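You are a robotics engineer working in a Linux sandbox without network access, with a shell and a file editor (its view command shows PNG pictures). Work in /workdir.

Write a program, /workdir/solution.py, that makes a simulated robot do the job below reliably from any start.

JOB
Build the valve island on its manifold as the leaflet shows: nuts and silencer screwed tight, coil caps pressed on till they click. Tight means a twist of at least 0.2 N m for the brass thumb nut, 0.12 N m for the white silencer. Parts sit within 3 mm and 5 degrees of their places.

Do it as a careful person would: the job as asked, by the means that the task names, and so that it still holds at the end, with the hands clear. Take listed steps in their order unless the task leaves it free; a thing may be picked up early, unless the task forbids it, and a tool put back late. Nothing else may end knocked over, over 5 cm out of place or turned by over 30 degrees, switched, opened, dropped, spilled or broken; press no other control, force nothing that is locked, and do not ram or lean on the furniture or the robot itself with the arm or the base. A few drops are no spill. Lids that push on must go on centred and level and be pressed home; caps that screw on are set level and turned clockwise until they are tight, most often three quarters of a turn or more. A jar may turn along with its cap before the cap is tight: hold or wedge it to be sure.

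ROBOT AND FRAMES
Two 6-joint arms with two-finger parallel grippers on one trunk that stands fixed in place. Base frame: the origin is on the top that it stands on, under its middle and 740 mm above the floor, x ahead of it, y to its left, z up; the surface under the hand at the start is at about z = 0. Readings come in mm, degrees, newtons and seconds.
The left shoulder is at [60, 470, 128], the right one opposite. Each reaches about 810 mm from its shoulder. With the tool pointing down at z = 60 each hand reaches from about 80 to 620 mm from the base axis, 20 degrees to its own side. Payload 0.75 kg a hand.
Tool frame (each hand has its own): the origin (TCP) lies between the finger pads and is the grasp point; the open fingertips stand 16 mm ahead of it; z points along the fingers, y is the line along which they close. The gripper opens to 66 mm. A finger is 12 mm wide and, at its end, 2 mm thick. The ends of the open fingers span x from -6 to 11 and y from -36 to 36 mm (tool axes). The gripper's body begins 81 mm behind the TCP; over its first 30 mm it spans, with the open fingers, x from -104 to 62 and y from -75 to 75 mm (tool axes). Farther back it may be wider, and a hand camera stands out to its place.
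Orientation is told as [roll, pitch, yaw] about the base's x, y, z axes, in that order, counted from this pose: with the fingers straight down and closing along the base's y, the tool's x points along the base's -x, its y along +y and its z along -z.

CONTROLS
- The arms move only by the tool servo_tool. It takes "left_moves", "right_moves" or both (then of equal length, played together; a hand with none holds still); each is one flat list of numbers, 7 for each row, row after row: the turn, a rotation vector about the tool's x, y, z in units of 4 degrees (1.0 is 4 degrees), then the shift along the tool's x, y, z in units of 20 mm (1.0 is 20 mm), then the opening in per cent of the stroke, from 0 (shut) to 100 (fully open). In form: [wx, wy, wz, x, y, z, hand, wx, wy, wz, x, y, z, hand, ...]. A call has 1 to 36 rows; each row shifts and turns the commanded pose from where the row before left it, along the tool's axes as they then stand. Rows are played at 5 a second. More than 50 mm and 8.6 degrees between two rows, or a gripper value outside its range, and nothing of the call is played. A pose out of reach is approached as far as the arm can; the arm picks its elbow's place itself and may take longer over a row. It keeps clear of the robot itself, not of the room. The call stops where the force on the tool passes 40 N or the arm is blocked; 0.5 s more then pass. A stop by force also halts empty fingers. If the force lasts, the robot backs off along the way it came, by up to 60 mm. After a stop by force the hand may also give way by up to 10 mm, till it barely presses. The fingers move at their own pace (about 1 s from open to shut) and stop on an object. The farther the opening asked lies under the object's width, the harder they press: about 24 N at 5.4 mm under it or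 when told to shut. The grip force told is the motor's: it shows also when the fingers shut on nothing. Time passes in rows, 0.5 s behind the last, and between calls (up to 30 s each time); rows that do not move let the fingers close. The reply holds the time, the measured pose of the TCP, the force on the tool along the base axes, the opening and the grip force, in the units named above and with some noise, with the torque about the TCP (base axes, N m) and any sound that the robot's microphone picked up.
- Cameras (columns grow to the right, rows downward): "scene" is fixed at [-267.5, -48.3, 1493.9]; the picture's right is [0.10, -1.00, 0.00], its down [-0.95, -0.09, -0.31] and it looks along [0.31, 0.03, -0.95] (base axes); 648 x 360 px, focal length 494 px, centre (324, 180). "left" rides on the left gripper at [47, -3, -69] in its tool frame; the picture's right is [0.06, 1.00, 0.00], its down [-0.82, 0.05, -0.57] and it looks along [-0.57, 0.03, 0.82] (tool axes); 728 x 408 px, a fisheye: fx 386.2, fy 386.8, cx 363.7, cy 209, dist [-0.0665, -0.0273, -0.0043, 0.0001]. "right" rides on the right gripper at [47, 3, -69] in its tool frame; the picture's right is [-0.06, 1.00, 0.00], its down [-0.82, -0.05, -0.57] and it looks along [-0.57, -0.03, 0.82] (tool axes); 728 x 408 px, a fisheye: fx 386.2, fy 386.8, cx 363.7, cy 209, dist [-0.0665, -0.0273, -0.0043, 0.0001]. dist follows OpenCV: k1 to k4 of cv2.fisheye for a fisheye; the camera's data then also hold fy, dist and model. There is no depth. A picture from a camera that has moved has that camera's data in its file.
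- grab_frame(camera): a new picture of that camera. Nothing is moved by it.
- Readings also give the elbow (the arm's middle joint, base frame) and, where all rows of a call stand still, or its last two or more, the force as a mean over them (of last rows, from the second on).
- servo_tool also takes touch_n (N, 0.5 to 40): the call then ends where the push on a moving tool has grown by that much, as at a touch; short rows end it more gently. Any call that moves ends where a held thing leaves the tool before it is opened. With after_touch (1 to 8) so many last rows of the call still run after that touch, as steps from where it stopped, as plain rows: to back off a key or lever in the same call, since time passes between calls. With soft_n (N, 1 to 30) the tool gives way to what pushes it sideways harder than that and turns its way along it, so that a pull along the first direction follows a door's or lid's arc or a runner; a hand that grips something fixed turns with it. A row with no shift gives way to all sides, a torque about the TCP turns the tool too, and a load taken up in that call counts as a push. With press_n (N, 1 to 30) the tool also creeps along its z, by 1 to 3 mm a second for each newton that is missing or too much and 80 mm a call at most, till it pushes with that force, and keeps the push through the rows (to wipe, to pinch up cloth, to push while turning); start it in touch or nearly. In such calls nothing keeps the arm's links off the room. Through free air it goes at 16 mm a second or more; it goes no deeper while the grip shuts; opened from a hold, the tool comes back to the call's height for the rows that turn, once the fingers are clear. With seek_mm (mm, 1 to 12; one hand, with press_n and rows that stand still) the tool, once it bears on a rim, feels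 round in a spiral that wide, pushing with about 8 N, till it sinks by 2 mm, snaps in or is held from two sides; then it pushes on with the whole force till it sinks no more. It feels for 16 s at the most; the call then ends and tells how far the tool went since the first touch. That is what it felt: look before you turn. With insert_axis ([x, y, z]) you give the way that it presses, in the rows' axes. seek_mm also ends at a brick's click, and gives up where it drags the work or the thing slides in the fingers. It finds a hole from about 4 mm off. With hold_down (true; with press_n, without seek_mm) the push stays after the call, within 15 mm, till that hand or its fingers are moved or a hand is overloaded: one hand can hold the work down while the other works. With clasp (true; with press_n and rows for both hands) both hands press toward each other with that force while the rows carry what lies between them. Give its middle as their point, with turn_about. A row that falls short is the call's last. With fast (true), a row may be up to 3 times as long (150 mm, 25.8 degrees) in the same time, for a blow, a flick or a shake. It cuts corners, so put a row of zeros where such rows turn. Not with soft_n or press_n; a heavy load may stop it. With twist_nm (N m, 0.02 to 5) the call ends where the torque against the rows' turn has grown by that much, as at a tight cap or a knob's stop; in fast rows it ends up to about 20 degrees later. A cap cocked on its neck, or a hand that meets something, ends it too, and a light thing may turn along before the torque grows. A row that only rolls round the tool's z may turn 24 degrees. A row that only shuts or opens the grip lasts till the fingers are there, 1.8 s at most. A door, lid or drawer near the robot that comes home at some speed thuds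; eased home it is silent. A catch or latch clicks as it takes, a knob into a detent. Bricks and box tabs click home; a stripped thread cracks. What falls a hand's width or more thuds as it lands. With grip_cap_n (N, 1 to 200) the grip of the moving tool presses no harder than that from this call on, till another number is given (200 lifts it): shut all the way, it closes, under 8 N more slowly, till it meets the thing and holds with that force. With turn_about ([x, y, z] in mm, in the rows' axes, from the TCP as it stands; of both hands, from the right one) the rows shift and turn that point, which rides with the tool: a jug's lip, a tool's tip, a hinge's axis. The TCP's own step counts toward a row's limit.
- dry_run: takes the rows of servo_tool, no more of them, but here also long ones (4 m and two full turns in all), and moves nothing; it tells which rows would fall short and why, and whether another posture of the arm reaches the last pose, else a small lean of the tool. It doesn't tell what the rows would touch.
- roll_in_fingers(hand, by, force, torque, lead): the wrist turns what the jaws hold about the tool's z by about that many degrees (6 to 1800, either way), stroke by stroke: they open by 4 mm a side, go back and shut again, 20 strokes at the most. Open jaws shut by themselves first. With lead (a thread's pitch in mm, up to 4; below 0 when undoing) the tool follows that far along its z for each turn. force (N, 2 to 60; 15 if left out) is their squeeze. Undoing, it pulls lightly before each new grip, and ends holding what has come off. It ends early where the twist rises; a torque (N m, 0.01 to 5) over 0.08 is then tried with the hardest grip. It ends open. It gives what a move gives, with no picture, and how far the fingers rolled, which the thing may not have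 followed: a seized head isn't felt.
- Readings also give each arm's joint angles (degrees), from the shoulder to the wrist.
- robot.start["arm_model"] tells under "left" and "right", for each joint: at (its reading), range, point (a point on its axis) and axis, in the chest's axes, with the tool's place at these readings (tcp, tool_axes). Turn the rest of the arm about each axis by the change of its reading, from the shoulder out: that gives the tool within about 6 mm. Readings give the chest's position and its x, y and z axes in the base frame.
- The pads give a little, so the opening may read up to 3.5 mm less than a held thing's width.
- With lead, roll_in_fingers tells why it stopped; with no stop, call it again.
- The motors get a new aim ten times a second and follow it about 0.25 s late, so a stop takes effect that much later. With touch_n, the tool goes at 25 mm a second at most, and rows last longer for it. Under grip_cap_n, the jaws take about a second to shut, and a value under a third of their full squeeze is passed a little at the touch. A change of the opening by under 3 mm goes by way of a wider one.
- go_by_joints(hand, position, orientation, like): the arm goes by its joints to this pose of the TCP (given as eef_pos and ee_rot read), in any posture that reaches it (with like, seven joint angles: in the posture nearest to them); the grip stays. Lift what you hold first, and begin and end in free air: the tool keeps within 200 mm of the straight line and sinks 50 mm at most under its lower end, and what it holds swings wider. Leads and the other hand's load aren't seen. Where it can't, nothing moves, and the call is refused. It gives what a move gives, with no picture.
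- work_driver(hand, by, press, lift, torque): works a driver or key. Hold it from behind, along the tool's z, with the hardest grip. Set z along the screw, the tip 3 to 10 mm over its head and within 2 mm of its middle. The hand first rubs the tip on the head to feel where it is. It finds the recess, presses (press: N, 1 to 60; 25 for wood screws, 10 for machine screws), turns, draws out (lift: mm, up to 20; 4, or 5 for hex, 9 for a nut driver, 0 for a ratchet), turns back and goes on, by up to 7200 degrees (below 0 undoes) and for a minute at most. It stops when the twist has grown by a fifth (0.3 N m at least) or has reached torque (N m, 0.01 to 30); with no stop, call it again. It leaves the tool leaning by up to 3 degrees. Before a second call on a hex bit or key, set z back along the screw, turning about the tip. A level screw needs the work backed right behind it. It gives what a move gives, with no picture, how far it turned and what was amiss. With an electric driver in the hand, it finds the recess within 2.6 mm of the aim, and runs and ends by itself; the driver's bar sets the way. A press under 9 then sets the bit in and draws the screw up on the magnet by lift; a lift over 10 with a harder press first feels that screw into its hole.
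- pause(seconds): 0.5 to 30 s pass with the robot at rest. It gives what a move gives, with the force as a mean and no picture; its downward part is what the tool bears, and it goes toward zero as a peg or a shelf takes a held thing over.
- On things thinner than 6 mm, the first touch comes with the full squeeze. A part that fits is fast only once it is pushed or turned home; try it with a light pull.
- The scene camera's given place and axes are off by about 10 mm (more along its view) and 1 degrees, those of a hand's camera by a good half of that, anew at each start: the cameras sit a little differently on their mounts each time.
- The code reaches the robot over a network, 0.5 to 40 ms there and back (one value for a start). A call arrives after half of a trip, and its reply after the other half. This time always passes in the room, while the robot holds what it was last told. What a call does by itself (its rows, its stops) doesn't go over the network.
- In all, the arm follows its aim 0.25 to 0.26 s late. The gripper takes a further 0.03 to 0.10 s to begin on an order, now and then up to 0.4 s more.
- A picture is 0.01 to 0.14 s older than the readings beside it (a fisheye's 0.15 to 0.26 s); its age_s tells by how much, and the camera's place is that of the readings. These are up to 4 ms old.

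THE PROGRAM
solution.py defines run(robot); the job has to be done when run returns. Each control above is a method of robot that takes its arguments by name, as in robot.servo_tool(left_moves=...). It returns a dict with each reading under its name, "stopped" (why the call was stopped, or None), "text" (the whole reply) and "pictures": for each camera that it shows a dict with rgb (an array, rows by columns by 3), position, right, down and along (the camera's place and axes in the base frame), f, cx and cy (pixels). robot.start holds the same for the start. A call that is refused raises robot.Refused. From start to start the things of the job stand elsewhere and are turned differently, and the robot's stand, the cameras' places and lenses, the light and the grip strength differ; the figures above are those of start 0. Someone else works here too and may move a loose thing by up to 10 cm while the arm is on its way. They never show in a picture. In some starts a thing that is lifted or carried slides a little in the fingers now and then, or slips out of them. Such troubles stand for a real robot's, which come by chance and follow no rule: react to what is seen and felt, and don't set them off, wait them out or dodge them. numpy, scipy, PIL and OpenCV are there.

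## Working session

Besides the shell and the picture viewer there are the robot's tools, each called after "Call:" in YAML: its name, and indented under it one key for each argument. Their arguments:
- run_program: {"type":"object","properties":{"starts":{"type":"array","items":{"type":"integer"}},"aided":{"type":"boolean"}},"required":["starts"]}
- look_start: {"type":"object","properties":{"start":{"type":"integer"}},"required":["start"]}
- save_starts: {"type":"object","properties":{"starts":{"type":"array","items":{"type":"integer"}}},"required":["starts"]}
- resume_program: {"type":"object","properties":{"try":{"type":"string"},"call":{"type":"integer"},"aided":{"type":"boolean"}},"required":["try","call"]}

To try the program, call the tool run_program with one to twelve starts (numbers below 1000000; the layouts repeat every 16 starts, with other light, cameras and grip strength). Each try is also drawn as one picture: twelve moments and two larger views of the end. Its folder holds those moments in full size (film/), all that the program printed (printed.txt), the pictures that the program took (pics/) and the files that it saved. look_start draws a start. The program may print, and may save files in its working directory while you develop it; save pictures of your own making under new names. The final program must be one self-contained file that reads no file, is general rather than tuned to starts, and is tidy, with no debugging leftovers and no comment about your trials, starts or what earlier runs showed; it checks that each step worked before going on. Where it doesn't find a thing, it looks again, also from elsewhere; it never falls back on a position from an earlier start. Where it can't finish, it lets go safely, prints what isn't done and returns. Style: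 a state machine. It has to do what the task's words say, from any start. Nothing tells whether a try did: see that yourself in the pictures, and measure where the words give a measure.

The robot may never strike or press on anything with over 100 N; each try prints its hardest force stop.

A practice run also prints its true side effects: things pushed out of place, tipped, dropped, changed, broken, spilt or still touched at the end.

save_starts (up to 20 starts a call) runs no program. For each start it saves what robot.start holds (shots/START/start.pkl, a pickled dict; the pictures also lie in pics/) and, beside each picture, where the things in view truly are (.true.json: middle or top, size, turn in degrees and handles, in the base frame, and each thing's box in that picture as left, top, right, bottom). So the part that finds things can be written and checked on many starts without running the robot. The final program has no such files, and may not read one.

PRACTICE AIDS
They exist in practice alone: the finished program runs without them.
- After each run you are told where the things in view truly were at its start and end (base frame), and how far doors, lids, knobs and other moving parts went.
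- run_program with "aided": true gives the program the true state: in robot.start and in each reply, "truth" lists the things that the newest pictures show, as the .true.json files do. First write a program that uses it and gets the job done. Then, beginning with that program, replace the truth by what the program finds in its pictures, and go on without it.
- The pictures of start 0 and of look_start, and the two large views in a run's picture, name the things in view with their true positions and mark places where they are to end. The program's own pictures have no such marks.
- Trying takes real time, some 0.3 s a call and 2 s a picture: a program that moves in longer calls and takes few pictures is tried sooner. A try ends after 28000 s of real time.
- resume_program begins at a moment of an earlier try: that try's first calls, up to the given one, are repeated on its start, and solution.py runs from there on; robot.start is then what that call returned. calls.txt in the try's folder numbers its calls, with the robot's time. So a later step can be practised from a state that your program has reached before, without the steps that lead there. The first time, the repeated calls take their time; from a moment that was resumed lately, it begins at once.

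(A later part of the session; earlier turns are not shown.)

```bash
cd /workdir && cat src/d_arm.py
```

```text
from c_vision import *


# ----------------------------------------------------------------------------------------------------- arms

class Trouble(Exception):
    """A step that did not work."""


class Seated(Trouble):
    """The twist has risen while a part was turned."""


class FellShort(Trouble):
    """The robot has kept the arm from a pose."""


class Arm:
    """One arm, moved by world poses. Its joints come to rest short of their aims, which is allowed for here."""

    STROKE = 66.0
    FRICTION = np.array([0.1, 0.8, 0.35, 0.12, 0.15, 0.15]) * DEG
    SAG = np.array([0, 1.05, 0.55, 0, -0.1, 0]) * DEG

    def __init__(self, robot, side):
        self.robot, self.side, self.sounds = robot, side, ""
        mount = inverse(tool_reading(robot.start, side)) @ camera_reading(robot.start["pictures"][side])
        self.calibration = Calibration(side, mount)
        self.read(robot.start)
        self.opening, self.sag = self.STROKE, self.SAG
        self.aim, self.goal, self.ways, self.aim_known = self.q, self.q, np.zeros(6), False

    def read(self, reply):
        self.reply, self.width = reply, reply[self.side + "_width"]
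        self.q = joints_for(self.side, tool_reading(reply, self.side))
        self.sounds += str(reply.get("heard") or "")
        return reply

    @property
    def pose(self):
        return self.calibration.tool(self.q)

    @property
    def meant(self):
        """Where the tool was last sent."""
        return self.calibration.tool(self.goal)

    @property
    def twist(self):
        """The torque that the tool feels against a clockwise turn."""
        return -tool_reading(self.reply, self.side)[:3, 2] @ self.reply[self.side + "_ft_torque"]

    @property
    def push(self):
        """The force with which the tool presses down."""
        return self.reply[self.side + "_force"][2]

    @property
    def bears(self):
        """Whether the tool presses down harder than the joints' friction explains."""
        return self.push > 10

    @property
    def shoulder(self):
        return apply(self.calibration.base, SHOULDERS[self.side])

    def reaches(self, pose):
        q = self.calibration.joints(pose)
        return bool(((q > JOINT_RANGE[0]) & (q < JOINT_RANGE[1])).all())

    def radius(self, places):
        return np.linalg.norm((places - self.shoulder)[..., :2], axis=-1)

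    def wrist(self, pose):
        """The way from the shoulder to the wrist with the tool at this pose."""
        return apply(pose, (0, 0, -HAND)) - self.shoulder

    def headroom(self, pose):
        """How far the tool can be lifted from this pose before the arm is stretched."""
        wrist = self.wrist(pose)
        return np.sqrt(max(601 ** 2 - wrist[:2] @ wrist[:2], 0)) - wrist[2]

    def admits(self, pose, margin):
        """Asks the robot whether the tool may come down on this pose, moved by the margin toward the nearest of its posts."""
        ways = [(post - pose[:3, 3]) * (1, 1, 0) for post in (self.shoulder, self.calibration.base[:3, 3])]
        way = min(ways, key=np.linalg.norm)
        pose = shift(*margin * way / np.linalg.norm(way)) @ pose
        aims = [self.calibration.joints(shift(z=height) @ pose) - self.sag for height in (120, 80, 50, 25, 0)]
        moves = [self.step(*pair) for pair in itertools.pairwise([*np.linspace(self.aim, aims[0], 9), *aims[1:]])]
        text = self.robot.dry_run(**self.rows(moves, self.opening))["text"]
        return f" {len(moves)} (" not in text or "other arm" in text

    def look(self):
        self.data = self.robot.grab_frame(camera=self.side)["pictures"][self.side]
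        return self.calibration.picture(self.data, self.width)

    def step(self, before, after):
        return to_vector(inverse(forward(self.side, before)) @ forward(self.side, after))

    def rows(self, moves, opening):
        rows = [[*np.round(move / spread(4, 20), 8), 100 * opening / self.STROKE] for move in moves]
        return {self.side + "_moves": np.ravel(rows).tolist()}

    def servo(self, moves, **options):
        return self.read(self.robot.servo_tool(**self.rows(moves, self.opening), **options))

    def play(self, aims, **options):
        """Sends these joint aims as rows of the tool."""
        moves = []
        for aim in aims:
            sizes = np.linalg.norm(self.step(self.aim, aim).reshape(2, 3), axis=1) / (8 * DEG, 45)
            rolls_only = np.array_equal(aim[:5], self.aim[:5])
            count = 1 + int(abs(aim[5] - self.aim[5]) / (23 * DEG) if rolls_only else sizes.max())
            moves += [self.step(*pair) for pair in itertools.pairwise(np.linspace(self.aim, aim, count + 1))]
            self.aim = aim
        for first in range(0, len(moves), 36):
            reply = self.servo(moves[first:first + 36], **options)
            if reply["stopped"]:
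                self.name_aim()
                raise Seated() if "torque grew" in reply["stopped"] else Trouble(reply["stopped"])
            if "out of reach" in reply["text"]:
                self.name_aim()
                raise FellShort(f"the {self.side} arm fell short")

    def name_aim(self):
        """Sets the aim anew to where the tool rests; a stop or a search leaves it unknown."""
        self.aim, self.goal, self.ways = self.q - self.sag, self.q, np.zeros(6)
        pose = forward(self.side, self.aim) @ DOWN
        try:
            self.read(self.robot.go_by_joints(
                hand=self.side, position=pose[:3, 3].tolist(), like=self.reply[self.side + "_joint angles"],
                orientation=Rotation.from_matrix(pose[:3, :3]).as_euler("xyz", degrees=True).tolist()))
            self.aim_known = True
        except self.robot.Refused:
            self.aim, self.aim_known = self.q, False

    def follow(self, poses, learn=0.0):
        """Goes through these poses, a row each. A move that ends in free air can learn how the joints sag."""
        self.follow_joints([self.calibration.joints(pose) for pose in poses], learn)

    def follow_joints(self, path, learn):
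        start, aims = self.goal, [self.aim]
        for q in path:
            moving = np.abs(q - self.goal) > 0.04 * DEG
            self.ways = np.where(moving, np.sign(q - self.goal), self.ways)
            self.goal = np.where(moving, q, self.goal)
            aims.append(np.where(moving, q - self.sag + self.ways * self.FRICTION, aims[-1]))
        self.play(aims[1:] + aims[-1:])
        if learn and np.abs(self.q - self.goal).max() > 4 * DEG:
            self.name_aim()
            raise Trouble(f"the {self.side} arm is not where it was sent")
        lesson = learn * (self.aim_known and not self.bears) * (self.q - self.goal) * (self.goal != start)
        self.sag = np.clip(self.sag + lesson, self.SAG - 1.5 * DEG, self.SAG + 1.5 * DEG)

    def glide(self, goal, step=5.0):
        """Goes straight to a pose nearby, by step a row."""
        self.follow(straight_way(self.meant, goal, step))

    def lift(self, height, step=6.0):
        self.glide(shift(z=np.clip(self.headroom(self.meant), 0, height)) @ self.meant, step)

    def land(self, goal, tolerance, tries=4):
        """Comes down on the goal till it is that near sideways; every joint arrives the same way each time."""
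        swing, drop = np.array([0.45, 0, 0, -1.0, 0, 1.0]) * DEG, np.clip(self.headroom(goal), 6, 13)
        for _ in range(tries):
            path = [self.calibration.joints(shift(z=share * drop) @ goal) - aside * swing
                    for share, aside in ((1, 1), (1, 1), (0.77, 0.6), (0.54, 0.25), (0.35, 0), (0.15, 0), (0, 0))]
            rows = 1 + int(np.linalg.norm(self.meant[:3, 3] - goal[:3, 3] - drop * UP) / 12)
            self.follow_joints([*np.linspace(self.goal, path[0], rows + 1)[1:-1], *path], learn=0.6)
            if apart(self.pose, goal) < tolerance or self.bears:
                return

    def sink(self, goal):
        """Goes down to the goal, and on by what is still missing, unless the tool comes to bear on something."""
        aim = goal
        for _ in range(4):
            if self.push > 7 or self.pose[2, 3] - goal[2, 3] < 1.0:
                return
            self.glide(aim, 4)
            aim = shift(z=-min(self.pose[2, 3] - goal[2, 3], 4)) @ aim

    def relaxed(self):
        """Returns the aim that takes the load off what the tool touches, and makes it the goal."""
        self.goal, self.ways = self.q, np.zeros(6)
        return self.q - self.sag

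    def grip(self, opening, rows=3, aim=None, **options):
        self.opening = float(np.clip(opening, 0, self.STROKE))
        self.play([self.aim if aim is None else aim] * rows, **options)

    def roll_to(self, angle, step=22 * DEG, **options):
        """Turns the last joint alone, by step a row, and rests there."""
        angles = np.linspace(self.aim[5], angle, 2 + int(abs(angle - self.aim[5]) / step))
        self.goal = np.r_[self.goal[:5], angle]
        self.play([np.r_[self.aim[:5], each] for each in (*angles[1:], angle, angle)], **options)

    def seek(self):
        """Presses down lightly and feels round for a hole; tells whether the tool sank."""
        down, height = -tool_reading(self.reply, self.side)[2, :3], self.pose[2, 3]
        self.servo(np.zeros((4, 6)), press_n=12, seek_mm=4, insert_axis=down.tolist())
        self.name_aim()
        return self.pose[2, 3] < height - 2
```

```bash
cd /workdir && cat src/e_plan.py
```

```text
from d_arm import *


# ------------------------------------------------------------------------------------------------- planning

SUPPLE_REACH = 586.0  # With the wrist farther from the shoulder, the arm is too stiff and sticky to fit a part.


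@dataclass(eq=False)
class Part:
    kind: Kind
    pose: np.ndarray
    mounted: bool = False
    fast: bool = False  # Whether it has clicked home or is tight.
    confirmed: bool = False  # Whether it has just been seen from several sides.
    dropped: bool = False  # Whether it may have fallen over.
    tried: list = field(default_factory=list)  # The tool's poses with which it was not taken.


def best_views(pictures, kind, pose, things):
    """Up to three of the pictures, which show a part at this pose largest."""
    shown = [len(picture.edge_rows(kind.shape, pose, things, 3)) / np.linalg.norm(picture.eye - pose[:3, 3]) for picture in pictures]
    return [pictures[i] for i in np.argsort(shown)[::-1][:3] if shown[i] > 0.4 * max(shown)]


def find_parts(pictures, kind, count, things, least, shunned=(), near=None):
    """Up to so many parts of this kind with at least that support, besides the known things and the shunned poses."""
    tried, found = list(shunned), []
    seeds = spot_bar(pictures, things) if kind is BAR else [
        seed for height in {0, kind.raised} for seed in spot(pictures, kind, height, things, near)]
    for _, seed in sorted(seeds, key=lambda seed: -seed[0]):
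        if len(found) >= count + 8 or sum(each.support > 0.65 for each in found) >= count:
            break
        if (any(apart(seed, pose) < max(12, 0.15 * kind.length) for pose in tried)
                or kind is not BAR and clearance(apply(seed, [3 * UP]), things) < 6):
            continue
        tried.append(seed)
        views = best_views(pictures, kind, seed, things)
        if views:
            found.append(identify(views, kind, seed, things))
    parts = []
    for each in sorted(found, key=lambda each: -each.support):
        if each.support > least and all(apart(each.pose, part.pose) > 0.8 * kind.width for part in parts):
            parts.append(Part(kind, each.pose))
    return parts[:count]


def can_lie(kind, pose, things):
    """Whether a part at this pose is neither in the place of a known one nor deep in anything."""
    same = [thing for thing in things if thing[0] is kind.shape]
    return clearance(apply(pose, [kind.middle * UP]), same) > 0 and clearance(apply(pose, kind.points), things) > -5.5


def find_fallen(pictures, kind, things, last=None):
    """A list with the part that may have been dropped, however it lies; it is looked for near its last pose, if any."""
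    seeds, found = [] if last is None else [last], []
    for _, seed in sorted(spot_fallen(pictures, kind, things, last), key=lambda seed: -seed[0]):
        if all(np.linalg.norm((seed - other)[:3, 3]) > 15 for other in seeds):
            seeds.append(seed)
    for seed, slanted in [(seed, False) for seed in seeds[:14]] + [(seed, True) for seed in seeds[:5] if kind is not BAR]:
        others = around(seed, things, 60 + kind.length / 2)
        views = best_views(pictures, kind, seed, others)
        if views and not any(each.evidence > (100 if each.support > 0.72 else 300) for each in found):
            fits = [] if slanted else [identify(views, kind, seed, others)]
            fits += [] if kind is BAR else [examine_fallen(views, kind, seed, others, slanted)]
            found += [each for each in fits if can_lie(kind, each.pose, others)]
    found = [each for each in found if each.support > 0.56 and each.evidence > 35]
    return [Part(kind, max(found, key=lambda each: each.evidence).pose, dropped=True)] if found else []


class BareTable:
    """The places of the table that some picture has shown bare."""

    def __init__(self):
        xs, ys = (np.arange(low, high, 3) for low, high in TABLE.T)
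        self.points = grid(xs, ys, [0]).reshape(len(xs), len(ys), 3)
        self.bare = np.zeros((len(xs), len(ys)), bool)

    def add(self, picture):
        colours, seen = picture.colours(self.points)
        rough = cv2.morphologyEx(colours.mean(2), cv2.MORPH_GRADIENT, np.ones((3, 3)))
        near = np.linalg.norm(self.points - picture.eye, axis=2) < 520
        even = seen & near & (rough < 0.07) & (np.ptp(colours, axis=2) < 0.07) & (np.abs(colours.mean(2) - 0.95) < 0.3)
        self.bare |= cv2.erode(even.astype(np.uint8), np.ones((5, 5))) > 0

    def at(self, points):
        cells = np.clip(np.round((points[:, :2] - TABLE[0]) / 3).astype(int), 0, np.array(self.bare.shape) - 1)
        return self.bare[tuple(cells.T)]


def around(pose, things, radius=170.0):
    """The things that a hand at this pose might touch."""
    return [(shape, own) for shape, own in things if apart(pose, own) < radius + np.linalg.norm(shape.bounds)]


def alike(kind, pose):
    """The poses in which the part would stand just as in this one."""
    count = kind.ends or 12
    return [pose @ turn(2, 2 * np.pi * k / count) for k in range(count)]


def lean_and_yaw(tool):
    """Splits the tool's turn into a yaw of the upright tool and the rotation vector that then leans it."""
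    lean = turn_onto(-UP, tool[:3, 2])
    return lean, heading(from_vector([*-lean, 0, 0, 0]) @ tool @ DOWN)


def crossing(arm, goal, via, step):
    """The tool's poses on a level way to over the goal, straight but for a bend over via, with the wrist kept in range."""
    (lean, yaw), (last_lean, last_yaw) = lean_and_yaw(arm.meant), lean_and_yaw(goal)
    change = arm.calibration.joints(goal) - arm.goal
    swing = last_yaw - yaw + 2 * np.pi * np.round((change[0] - change[5] - last_yaw + yaw) / (2 * np.pi))
    corners = np.array([arm.meant[:2, 3], *([] if via is None else [via]), goal[:2, 3]])
    along = np.r_[0, np.cumsum(np.linalg.norm(np.diff(corners, axis=0), axis=1) + 1e-6)]
    count = 2 + int(max(along[-1] / step, abs(swing) / (7 * DEG), np.linalg.norm(last_lean - lean) / (4 * DEG)))
    return [from_vector([*lean + share * (last_lean - lean), *(np.interp(share * along[-1], along, c) for c in corners.T),
                         min(arm.meant[2, 3], goal[2, 3])]) @ turn(2, yaw + share * swing) @ DOWN
            for share in np.linspace(0, 1, count)]


def clear_lift(arm, pose, points, things, floor, margin):
    """How far the pose must be lifted for these points of the tool to clear the things, and the room then left."""
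    points, things, most = apply(pose, points), around(pose, things), min(arm.headroom(pose), 330 - pose[2, 3])
    lift = max(0, floor - points[:, 2].min())
    while True:
        lift = min(lift, most)
        room = min(clearance(points + lift * UP, things, margin), points[:, 2].min() + lift - 5)
        if room >= margin or lift == most:
            return lift, room
        lift += max(6, margin - room)


def route(arm, goal, points, things, floor, step, margin=15.0):
    """The poses of a way to the goal that keeps these points of the tool over the floor and clear of the things."""
    best, least = None, np.inf
    for via in (None, *itertools.product((-220, -120, 0), (-340, -200, 0, 200, 340))):
        poses, lifts = crossing(arm, goal, via, step), []
        cost = step * len(poses) + 60 * (via is not None)
        for pose in poses:
            if cost < least:
                lift, room = clear_lift(arm, pose, points, things, floor, margin)
                cost += step * lift / 100 + 8 * (margin - room) if room > 2 else np.inf
                lifts.append(lift)
        if cost < least:
            for end, pose in ((0, arm.meant), (-1, goal)):
                lifts[end] = max(lifts[end], pose[2, 3] - poses[end][2, 3])
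            slopes = 16 * np.abs(np.subtract.outer(range(len(poses)), range(len(poses))))
            poses = [shift(z=min(lift, arm.headroom(pose))) @ pose for lift, pose in zip((lifts - slopes).max(1), poses)]
            if all(map(arm.reaches, poses[1:-1])):
                best, least = poses, cost
    if best is None:
        raise Trouble(f"the {arm.side} arm has no free way")
    return best


def standing(pose):
    """The pose without a tilt that is too small to matter."""
    return level(pose) if upright(pose) else pose


def clears_table(tool, width):
    """Whether the fingertips at most touch the table, and the rest of the hand stays well over it."""
    points = apply(tool, hand_points(width))
    return points[:, 2].min() > -3 and points[np.linalg.norm(points - tool[:3, 3], axis=1) > 60, 2].min() > 10


@dataclass(eq=False)
class Grasp:
    """A way to take a part; grip and reach are the tool's poses in the part's frame."""
    arm: Arm
    part: Part
    grip: np.ndarray  # Once the fingers have straightened the part.
    reach: np.ndarray  # As they come down.
    span: int  # The part's size between them.
    depth: float  # How far they go down beside it.
    score: float
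    fitting: bool = False  # Whether the part can be fitted when held so.

    @property
    def width(self):
        square = min(1.0, self.grip[:3, 1] @ self.reach[:3, 1])
        return round(self.span / square + 16 * np.sqrt(1 - square ** 2))

    @property
    def drags(self):
        """Whether the part is taken too far from its middle to be lifted."""
        return self.part.kind is BAR and abs(self.grip[0, 3]) > 25

    @property
    def tool(self):
        """The tool's pose for taking the part, lifted where an open finger would do more than touch the table."""
        tool, table = standing(self.part.pose) @ self.reach, np.clip(self.part.pose[2, 3], -1.5, 0) - 1
        return shift(z=max(0, table - apply(tool, hand_points(self.width + 10))[:, 2].min())) @ tool

    def room(self, things):
        """The room round the open hand as it takes the part, and the opening that leaves the most."""
        tool, openings = shift(z=3) @ self.tool, [min(self.width + gap, Arm.STROKE) for gap in (16, 10, 6)]
        return max((min((each - self.width) / 2, clearance(apply(tool, hand_points(each)), things)), each) for each in openings)

    def landing(self):
        """How to lay the part on the table: upright (0) if the hand can, else half-way there (1), else as it lies (2)."""
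        kind = self.part.kind
        for rank, posture in enumerate(kind.postures[:2]):
            for pose in alike(kind, posture) + ([] if kind.falls else alike(kind, kind.lying(DOWN))):
                if abs((pose @ self.grip)[2, 1]) < 0.1 and clears_table(pose @ self.grip, self.span + 8):
                    return rank, pose
        return 2, kind.lying(self.tool @ inverse(self.grip))


def upright_grasps(arm, part, pitches, awkward):
    """Square grasps by the middle; the awkward ones are skewed or off the middle, for parts that are hard to get at."""
    kind, places, skews, hold = part.kind, part.kind.places, (0,), part.kind.hold
    yaws = range(0, 360, 30 if not kind.ends else 90 if awkward and kind is COIL else 180)
    if awkward and kind is BAR:
        places = (-115, -100, -70, -40, 40, 70, 100, 115)
    elif awkward:
        places = [0, *(sign * place for sign in (-1, 1) for place in (0.28 * kind.length, kind.length / 2 - 7))]
        hold = max(hold, kind.top - 10, 1)
        skews = (0, -20, 20, -38, 38) if kind.ends else (0,)
    for yaw, pitch, place, skew in itertools.product(yaws, sorted({*pitches, *kind.leans}), places, skews):
        along = shift(x=place) @ turn(2, yaw * DEG) if kind.length > 50 else turn(2, yaw * DEG) @ shift(x=place)
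        span, height = (PLUG_SPAN, PIN_TOP) if kind is COIL and yaw % 180 else (kind.width, hold)
        grip = shift(z=height + 4 * abs(np.sin(pitch * DEG))) @ along @ turn(1, pitch * DEG) @ DOWN @ shift(*-TIPS)
        cost = abs(pitch) / (8 if pitch in kind.leans else 4) + min(abs(place), 20) / 8 + abs(skew) / 8
        yield Grasp(arm, part, grip, about(apply(grip, TIPS), turn(2, skew * DEG)) @ grip, span, kind.top - height,
                    -cost, pitch in kind.leans and not awkward)


def fallen_grasps(arm, part):
    """Grasps on the handles of a part that lies anyhow, with the fingers closing level."""
    kind = part.kind
    for (x, z, axis, span), pose in itertools.product(kind.handles, alike(kind, part.pose)):
        middle, across = apply(pose, (x, 0, z)), pose[:3, axis]
        if abs(across[2]) > (0.65 if kind.ends or axis == 2 else 0.27):
            continue
        for sign, pitch in itertools.product((1, -1), steps(60, 7.5)):
            yaw = np.arctan2(-sign * across[0], sign * across[1])
            tool = tool_pose(middle, yaw, pitch * DEG) @ shift(*4 * UP - TIPS)
            straight = about(middle, from_vector([*turn_onto(sign * across, tool[:3, 1]), 0, 0, 0])) @ part.pose
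            grip = inverse(straight) @ tool
            if kind.shape.distance(apply(grip, hand_points(span + 4))).min() > 0.5:
                cost = abs(pitch) / 20 + np.hypot(x, z - kind.top / 2) / 20 + 4 * abs(across[2])
                yield Grasp(arm, part, grip, inverse(part.pose) @ tool, span, 20, -cost, kind is SILENCER and grip[2, 2] < -0.55)


def grasps(arms, part, things, pitches=(0, -15, 15, -30, 30, -45, 45, -60, 60), awkward=False):
    """The ways to take the part where it is, best first."""
    found, things = [], around(part.pose, things, 170 + part.kind.length / 2)
    stands = tilt(part.pose) < 25 * DEG if awkward else upright(part.pose)
    for arm in arms:
        for grasp in upright_grasps(arm, part, pitches, awkward) if stands else () if awkward else fallen_grasps(arm, part):
            tool = grasp.tool
            if arm.headroom(tool) > 50 and arm.reaches(tool) and arm.reaches(shift(z=50) @ tool) and clears_table(tool, grasp.span):
                room = grasp.room(things)[0]
                strain = (max(0, abs(arm.calibration.joints(tool)[5]) / DEG - 135) / 10
                          + max(0, np.linalg.norm(arm.wrist(tool)) - 565) / 6)
                failed = sum(max(0, tool[:3, 0] @ other[:3, 0]) ** 4 for other in part.tried)
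                grasp.score += min(room, 6) - strain - 3 * failed
                found += [grasp] if room > 1 else []
    return sorted(found, key=lambda grasp: -grasp.score)


def room_to_put(arm, span, tool, things, above):
    """How much room the opened hand has at this pose; below zero if it cannot come down there from above."""
    if not (arm.reaches(tool) and arm.reaches(shift(z=above) @ tool)):
        return -1.0
    return clearance(apply(shift(z=4) @ tool, hand_points(span + 8)), things, 8)


def turning_pose(arm, kind, seat):
    """The upright pose on a round part's axis with the last joint at zero."""
    pose = tool_pose(seat[:3, 3] + (kind.hold + 16) * UP)
    return pose @ turn(2, -arm.calibration.joints(pose)[5])


def best_seat(arm, kind, grip, seat, things):
    """Of the ways round that the part may sit, the one that suits this grip best: (room, pose)."""
    if kind.twist and not arm.reaches(shift(z=40) @ turning_pose(arm, kind, seat)):
        return -1.0, seat
    things = around(seat, things)
    options = [(room_to_put(arm, kind.width, pose @ grip, things, kind.entry + 17), pose) for pose in alike(kind, seat)
               if np.linalg.norm(arm.wrist(shift(z=kind.entry) @ pose @ grip)) < SUPPLE_REACH]
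    return max(options, key=lambda option: option[0] + np.cos(heading(option[1] @ grip @ DOWN)), default=(-1.0, seat))


def fits_directly(grasp, seat, things):
    return grasp.fitting and best_seat(grasp.arm, grasp.part.kind, grasp.grip, seat, things)[0] > 1


def detour(grasp, seat, things):
    """How far from its seat this grasp leaves the part: 0 if it fits it, 1 if it moves it, more if it turns it over."""
    if fits_directly(grasp, seat, things):
        return 0
    return 1 if upright(grasp.part.pose) else 2 + grasp.landing()[0]


def drag_spots(grasp, things):
    """The poses to which the bar can be drawn along itself or swung about its far end, nearest first."""
    start, sign = standing(grasp.part.pose), np.sign(grasp.grip[0, 3])
    least = min(clearance(apply(start, BAR.points), things), 3) - 1
    for pull, swing in sorted(itertools.product(range(0, 140, 20), steps(24, 3)), key=lambda move: move[0] + 5 * abs(move[1])):
        pose = start @ shift(x=sign * pull) @ about((-sign * BAR.length / 2, 0, 0), turn(2, swing * DEG))
        if all(clearance(apply(each, BAR.points), things) > least
               and room_to_put(grasp.arm, BAR.width, each @ grasp.grip, things, 50) > 1 for each in straight_way(start, pose, 10)):
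            yield pose


def table_spots(grasp, taker, seat, things, bare):
    """The poses on the bare table where the part can be laid within the reach of the taker, handiest first."""
    arm, kind, posture = grasp.arm, grasp.part.kind, grasp.landing()[1]
    places = grid(np.arange(-330, 120, 8), steps(500, 8), [0])
    places = places[bare.at(places) & (arm.radius(places) > 260) & (taker.radius(places) > 260)]
    far = np.maximum(arm.radius(places), taker.radius(places))
    ways = np.linalg.norm(places - seat[:3, 3], axis=1) + np.linalg.norm(places - grasp.part.pose[:3, 3], axis=1)
    cramped = np.maximum(150 - np.linalg.norm(places - arm.calibration.base[:3, 3], axis=1), 0)
    places = places[far < 600][np.argsort((np.maximum(far, 500) + 0.1 * ways + cramped)[far < 600])]
    outline, margin = grid(steps(kind.length / 2 + 3, 3), steps(kind.width / 2 + 9, 3), [0]), 40 if grasp.part.dropped else 15
    for place, yaw in itertools.product(places, np.arange(0, 360, 30) * DEG):
        pose = shift(*place) @ turn(2, yaw)
        if (bare.at(apply(pose, outline)).all() and clearance(apply(pose @ posture, kind.points), things, 50) > margin
                and room_to_put(arm, grasp.span, pose @ posture @ grasp.grip, things, 60) > 5):
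            yield pose @ posture
```

```bash
cd /workdir && sed -n 1,290p src/f_job.py
```

```text
from e_plan import *


# -------------------------------------------------------------------------------------------------- the job

# Poses of the right tool in the base frame (x, y, z, yaw and pitch in degrees); the left one's are mirrored.
PARK = (270, -410, 270, 0, 10)
FINGER_VIEW = (250, -250, 220, 0, 25)
FIRST_VIEWS = [(300, -120, 240, 15, 10), (250, -70, 250, 0, 10), (240, -110, 290, 30, 10),
               (220, -140, 330, 10, 10), (330, -130, 230, 40, 0), (300, -220, 280, 80, 15)]
SURVEY_VIEWS = [(220, -140, 340, -90, 30), (300, -420, 300, -90, 30), (340, -380, 300, -30, 15),
                (300, -300, 300, 60, 15), (300, -300, 300, 120, 15), (240, -110, 290, 30, 10)]
AMPLE = 14.0


class Job:
    """The state machine: each state is a method that returns the next one."""

    PATIENCE = 60  # How many states one step of the leaflet may take.

    def __init__(self, robot):
        self.robot = robot
        self.arms = [Arm(robot, side) for side in SHOULDERS]
        self.steps, self.parts, self.fixed, self.bare = leaflet_steps(), [], {}, BareTable()
        self.shunned, self.lost = {kind: [] for kind in KINDS}, set()
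        self.arm, self.part, self.grasp, self.grip, self.spot, self.seat = None, None, None, None, None, None
        self.effort, self.rounds, self.calibrated = 0, 0, False

    def run(self, state):
        while state and self.effort < self.PATIENCE:
            self.effort += 1
            try:
                state = state()
            except (Trouble, self.robot.Refused) as trouble:
                print(f"Trouble: {trouble}")
                state = self.recover
        self.finish()

    # -- moving and looking

    def things(self, *but):
        return [*self.fixed.items(), *((part.kind.shape, part.pose) for part in self.parts if part not in but)]

    def holds(self):
        return (self.grip is not None and self.arm.opening == 0
                and max(self.grasp.span - 4, 1) < self.arm.width < self.grasp.width + 4)

    def view_pose(self, arm, view):
        x, y, z, yaw, pitch = view
        sign = -1 if arm.side == "left" else 1
        return arm.calibration.base @ tool_pose((x, sign * y, z), sign * yaw * DEG, pitch * DEG)

    def use(self, arm):
        """Makes this the working arm, with the other one out of its way."""
        if self.arm not in (None, arm):
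            self.travel(self.view_pose(self.arm, PARK))
        self.arm = arm

    def travel(self, goal, opening=Arm.STROKE, floor=80):
        """Goes to the goal: low and slowly with a part, else over the floor and with the fingers set on the way."""
        arm = self.arm
        if not arm.aim_known:
            arm.name_aim()
        if self.grip is None:
            poses = route(arm, goal, hand_points(opening)[::2], self.things(), floor, step=30)
            arm.opening = min(arm.opening, opening)
            arm.follow(straight_way(arm.meant, poses[0], 15))
            arm.opening, rise = opening, []
        else:
            points = np.r_[hand_points(self.grasp.span)[::2], apply(inverse(self.grip), self.part.kind.points)]
            poses = route(arm, goal, points, self.things(self.part), floor=24, step=18)
            rise = straight_way(arm.meant, poses[0], 12)
        arm.follow(rise + poses[1:] + straight_way(poses[-1], goal, 15), learn=0.5)

    def hand_room(self, pose):
        """The room round the open hand at this pose, up to what is ample; below zero if the pose is out of reach."""
        return clearance(apply(pose, hand_points(Arm.STROKE)), self.things(), AMPLE) if self.arm.reaches(pose) else -1

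    def gaze(self, point, yaw, pitch, distance, low=0.2):
        """The tool's pose that has this point so far under the picture's middle; 0.2 is between the open fingers."""
        pose = tool_pose((0, 0, 0), yaw, pitch)
        return shift(*point - apply(pose @ self.arm.calibration.mount, (0, low * distance, distance))) @ pose

    def look_at(self, point, distance, yaws, pitches=(0, -15, 15, -30), low=0.2):
        """A list with a picture of the point, taken along the first of these yaws that the arm can manage."""
        for yaw, pitch, farther in itertools.product(yaws, pitches, (0, 50, -30)):
            pose = self.gaze(point, yaw, pitch * DEG, distance + farther, low)
            if self.hand_room(pose) == AMPLE and self.arm.headroom(pose) > 10:
                with suppress(Trouble):
                    self.travel(pose)
                    return [self.arm.look()]
        return []

    def look_across(self, pose):
        """Pictures of the whole bar from both its sides."""
        return [picture for side in (-90, 90) for picture in self.look_at(
            pose[:3, 3], 200, heading(pose) + (side + np.array([0, 25, -25, 50, -50])) * DEG, low=-0.25)]

    # -- getting to know the arms and the table

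    def calibrate(self):
        for arm in self.arms:
            self.use(arm)
            self.travel(self.view_pose(arm, PARK))
        for arm in self.arms:
            self.use(arm)
            self.fixed = {ROBOT: arm.calibration.base}
            self.find_fingers()
            self.find_world()
            self.travel(self.view_pose(arm, PARK))
            self.arm = None
        self.fixed[ROBOT], self.calibrated = self.arms[0].calibration.base, True
        return self.survey

    def find_fingers(self):
        arm = self.arm
        for view in (FINGER_VIEW, *SURVEY_VIEWS):
            self.travel(self.view_pose(arm, view))
            shots = []
            for opening in (23, Arm.STROKE):
                arm.grip(opening)
                arm.look()
                shots.append((arm.data, arm.width))
            if arm.calibration.see_fingers(shots):
                return
        raise Trouble(f"the {arm.side} camera does not show the fingers")

    def find_world(self):
        arm, calibration = self.arm, self.arm.calibration
        for view in FIRST_VIEWS:
            self.travel(self.view_pose(arm, view))
            picture = arm.look()
            found = find_manifold(picture)
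            if found.support > 0.68:
                break
        else:
            raise Trouble("the manifold was not found")
        calibration.see_manifold(arm.data, picture, found)
        self.fixed = {ROBOT: calibration.base, MANIFOLD: np.eye(4), LEAFLET: shift(x=120) @ LEAFLET_LEAN}
        sign = 1 if arm.side == "left" else -1
        for yaw, pitch, distance in ((70, 0, 225), (0, 5, 195), (-60, 10, 215), (20, -15, 200), (120, 15, 215)):
            views = (self.gaze(np.array([0, sign * y, DECK]), -sign * yaw * DEG, pitch * DEG, distance) for y in range(40, 140, 10))
            goal = next((pose for pose in views if arm.reaches(shift(z=15) @ pose) and self.hand_room(pose) == AMPLE), None)
            if goal is not None:
                self.travel(goal)
                self.see_manifold(arm.look(), 20)
        if len(calibration.sightings) < 4:
            raise Trouble(f"the {arm.side} arm could not be calibrated")

    def see_manifold(self, picture, slack):
        views, offsets = [(picture, MANIFOLD)], steps(slack, 2)
        start = scan(views, [turn(2, yaw * DEG) for yaw in steps(4, 2)], grid(offsets, offsets, [0]), 2, every=3)[0][1]
        found = fit(views, start, spread(3, 15), reaches=(12, 10, 8, 6, 4, 3, 2, 2))
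        if found.support > 0.65:
            self.arm.calibration.see_manifold(self.arm.data, picture, found)

    def look_around(self):
        """Pictures of the whole table, each time from other places."""
        pictures, aside = [], np.array([25, -20, -15, 20, 0]) * (0, 1, -1)[self.rounds % 3]
        self.rounds += 1
        for arm in sorted(self.arms, key=lambda arm: arm is not self.arm):
            self.use(arm)
            shots = []
            for view in SURVEY_VIEWS:
                if arm.reaches(self.view_pose(arm, view + aside)):
                    self.travel(self.view_pose(arm, view + aside))
                    shots.append(arm.look())
            table = grid(np.arange(-400, 130, 20), steps(560, 20), [0])
            arm.calibration.grey = np.median(np.concatenate(
                [colours[seen] * shot.grey for shot in shots for colours, seen in [shot.colours(table)]]), axis=0)
            for shot in shots:
                shot.grey = arm.calibration.grey
                self.bare.add(shot)
            pictures += shots
        return pictures

    def missing(self, kind):
        return kind.count - sum(part.kind is kind for part in self.parts)

    def survey(self):
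        """Looks over the table for the parts that are not known, and once more for those that did not show."""
        pictures = []
        for least in (0.55, 0.42):
            pictures += self.look_around()
            self.fixed[LEAFLET] = find_leaflet(pictures)
            for kind in filter(self.missing, KINDS):
                if kind in self.lost:
                    self.parts += find_fallen(pictures, kind, self.things())
                self.parts += find_parts(pictures, kind, self.missing(kind), self.things(), least, self.shunned[kind])
            if not any(map(self.missing, KINDS)):
                break
        self.fixed[BAR_REST] = find_bar_rest(pictures)
        for kind in filter(self.missing, KINDS):
            self.shunned[kind].clear()
        return self.choose

    # -- one part after another

    def choose(self):
        """Picks the part for the next step and a way to take it; it goes by way of the table if it must."""
        if not self.steps:
            return None
        kind, seat = self.steps[0]
        candidates = [part for part in self.parts if part.kind is kind and not part.mounted]
        if not candidates:
            self.lost.add(kind)
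            self.effort += 10
            return self.survey
        for grasp in self.options(candidates, seat):
            direct = grasp.part.kind is kind and fits_directly(grasp, seat, self.things(grasp.part))
            spot = None if direct else self.relay_spot(grasp)
            if direct or spot is not None:
                self.part, self.grasp, self.spot, self.seat = grasp.part, grasp, spot, None
                return self.approach
        self.part = candidates[self.effort % len(candidates)]
        self.effort += 6
        raise Trouble(f"no {kind.name} can be taken")

    def options(self, candidates, seat):
        """The grasps to try: for a dropped part first, plain ones before awkward ones, last for a part that is in the way."""
        def worth(grasp):
            part = grasp.part
            return grasp.score - 20 * detour(grasp, seat, self.things(part)) + 3 * (part is self.part) - apart(part.pose, seat) / 200

        for dropped, (awkward, margin) in itertools.product((True, False), ((False, 7), (True, 7), (True, 3))):
            found = [grasp for part in candidates if part.dropped == dropped
                     for grasp in grasps(self.arms, part, self.things(part), awkward=awkward)]
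            found.sort(key=worth, reverse=True)
            yield from itertools.islice((grasp for grasp in found if grasp.arm.admits(grasp.tool, margin)), 6)
        for part, other in itertools.product(candidates, self.parts):
            if not other.mounted and other.kind is not part.kind and apart(part.pose, other.pose) < 200:
                if len(grasps(self.arms, part, self.things(part, other))) > len(grasps(self.arms, part, self.things(part))):
                    yield from grasps(self.arms, other, self.things(other))[:4]

    def relay_spot(self, grasp):
        """A pose in which the arm can lay the part down, and from which there is a shorter way to its seat."""
        kind, things = grasp.part.kind, self.things(grasp.part)
        seat = next(seat for each, seat in self.steps if each is kind)
        now = max(1, detour(grasp, seat, things))
        taker = min(self.arms, key=lambda arm: arm.radius(seat[:3, 3])) if now == 1 else grasp.arm
        spots = drag_spots(grasp, things) if grasp.drags else table_spots(grasp, taker, seat, things, self.bare)
        if kind is BAR and not grasp.drags:
            rests = alike(BAR, shift(z=REST_HEIGHT) @ self.fixed[BAR_REST] @ grasp.landing()[1])
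            spots = itertools.chain((pose for pose in rests if room_to_put(grasp.arm, BAR.width, pose @ grasp.grip, things, 60) > 3
                                     and clearance(apply(shift(z=3) @ pose, BAR.points), things) > 2), spots)
        for pose in itertools.islice(spots, 60 if now == 1 else 12):
            takers = self.arms if kind is BAR else [taker]
            if any(each.score > 2.5 - now and detour(each, seat, things) < now for each in grasps(takers, Part(kind, pose), things, ())):
                return pose
        return None

    def approach(self):
        """Looks at the part and its neighbours from just above."""
        part, grasp, kind = self.part, self.grasp, self.part.kind
        self.use(grasp.arm)
        tool, pictures = grasp.tool, self.look_across(part.pose) if kind is BAR else []
        part.tried.append(tool)
        views = (shift(z=15) @ tool @ shift(x=back, z=-lift) for lift in range(30, 150, 10) for back in (20, 10, 0))
        goal = max(views, key=self.hand_room)
        if self.hand_room(goal) > 3:
            self.travel(goal)
            pictures.append(self.arm.look())
        else:
            pictures += self.look_at(part.pose[:3, 3], 170, lean_and_yaw(tool)[1] + np.array([0, 50, -50, 100, -100]) * DEG)
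        if not pictures:
            raise Trouble(f"there is no view of the {kind.name}")
        found = identify(pictures, kind, part.pose, self.things(part))
        if found.support > 0.5:
            part.pose = found.pose
        elif not part.confirmed:
            return self.search
        part.confirmed = False
        for other in self.parts:
            if other is not part and not other.mounted and other.kind is not BAR and apart(other.pose, part.pose) < 70:
                found = examine(pictures, other.kind, other.pose, self.things(other))
                other.pose = found.pose if found.support > 0.65 and found.points > 60 else other.pose
        self.bare.add(pictures[-1])
        new = grasp.tool
        if (apart(new, tool) < 15 and new[:3, 0] @ tool[:3, 0] > np.cos(15 * DEG) and self.arm.reaches(new)
                and grasp.room(self.things(part))[0] > 0.8):
            return self.pick
        part.tried.pop()
        return self.choose

    def pick(self):
        arm, part, kind = self.arm, self.part, self.part.kind
        tool = self.grasp.tool
        over = shift(z=self.grasp.depth + 5) @ tool
        self.travel(shift(z=13) @ over, self.grasp.room(self.things(part))[1], floor=0)
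        arm.land(over, 1.2, tries=3)
```

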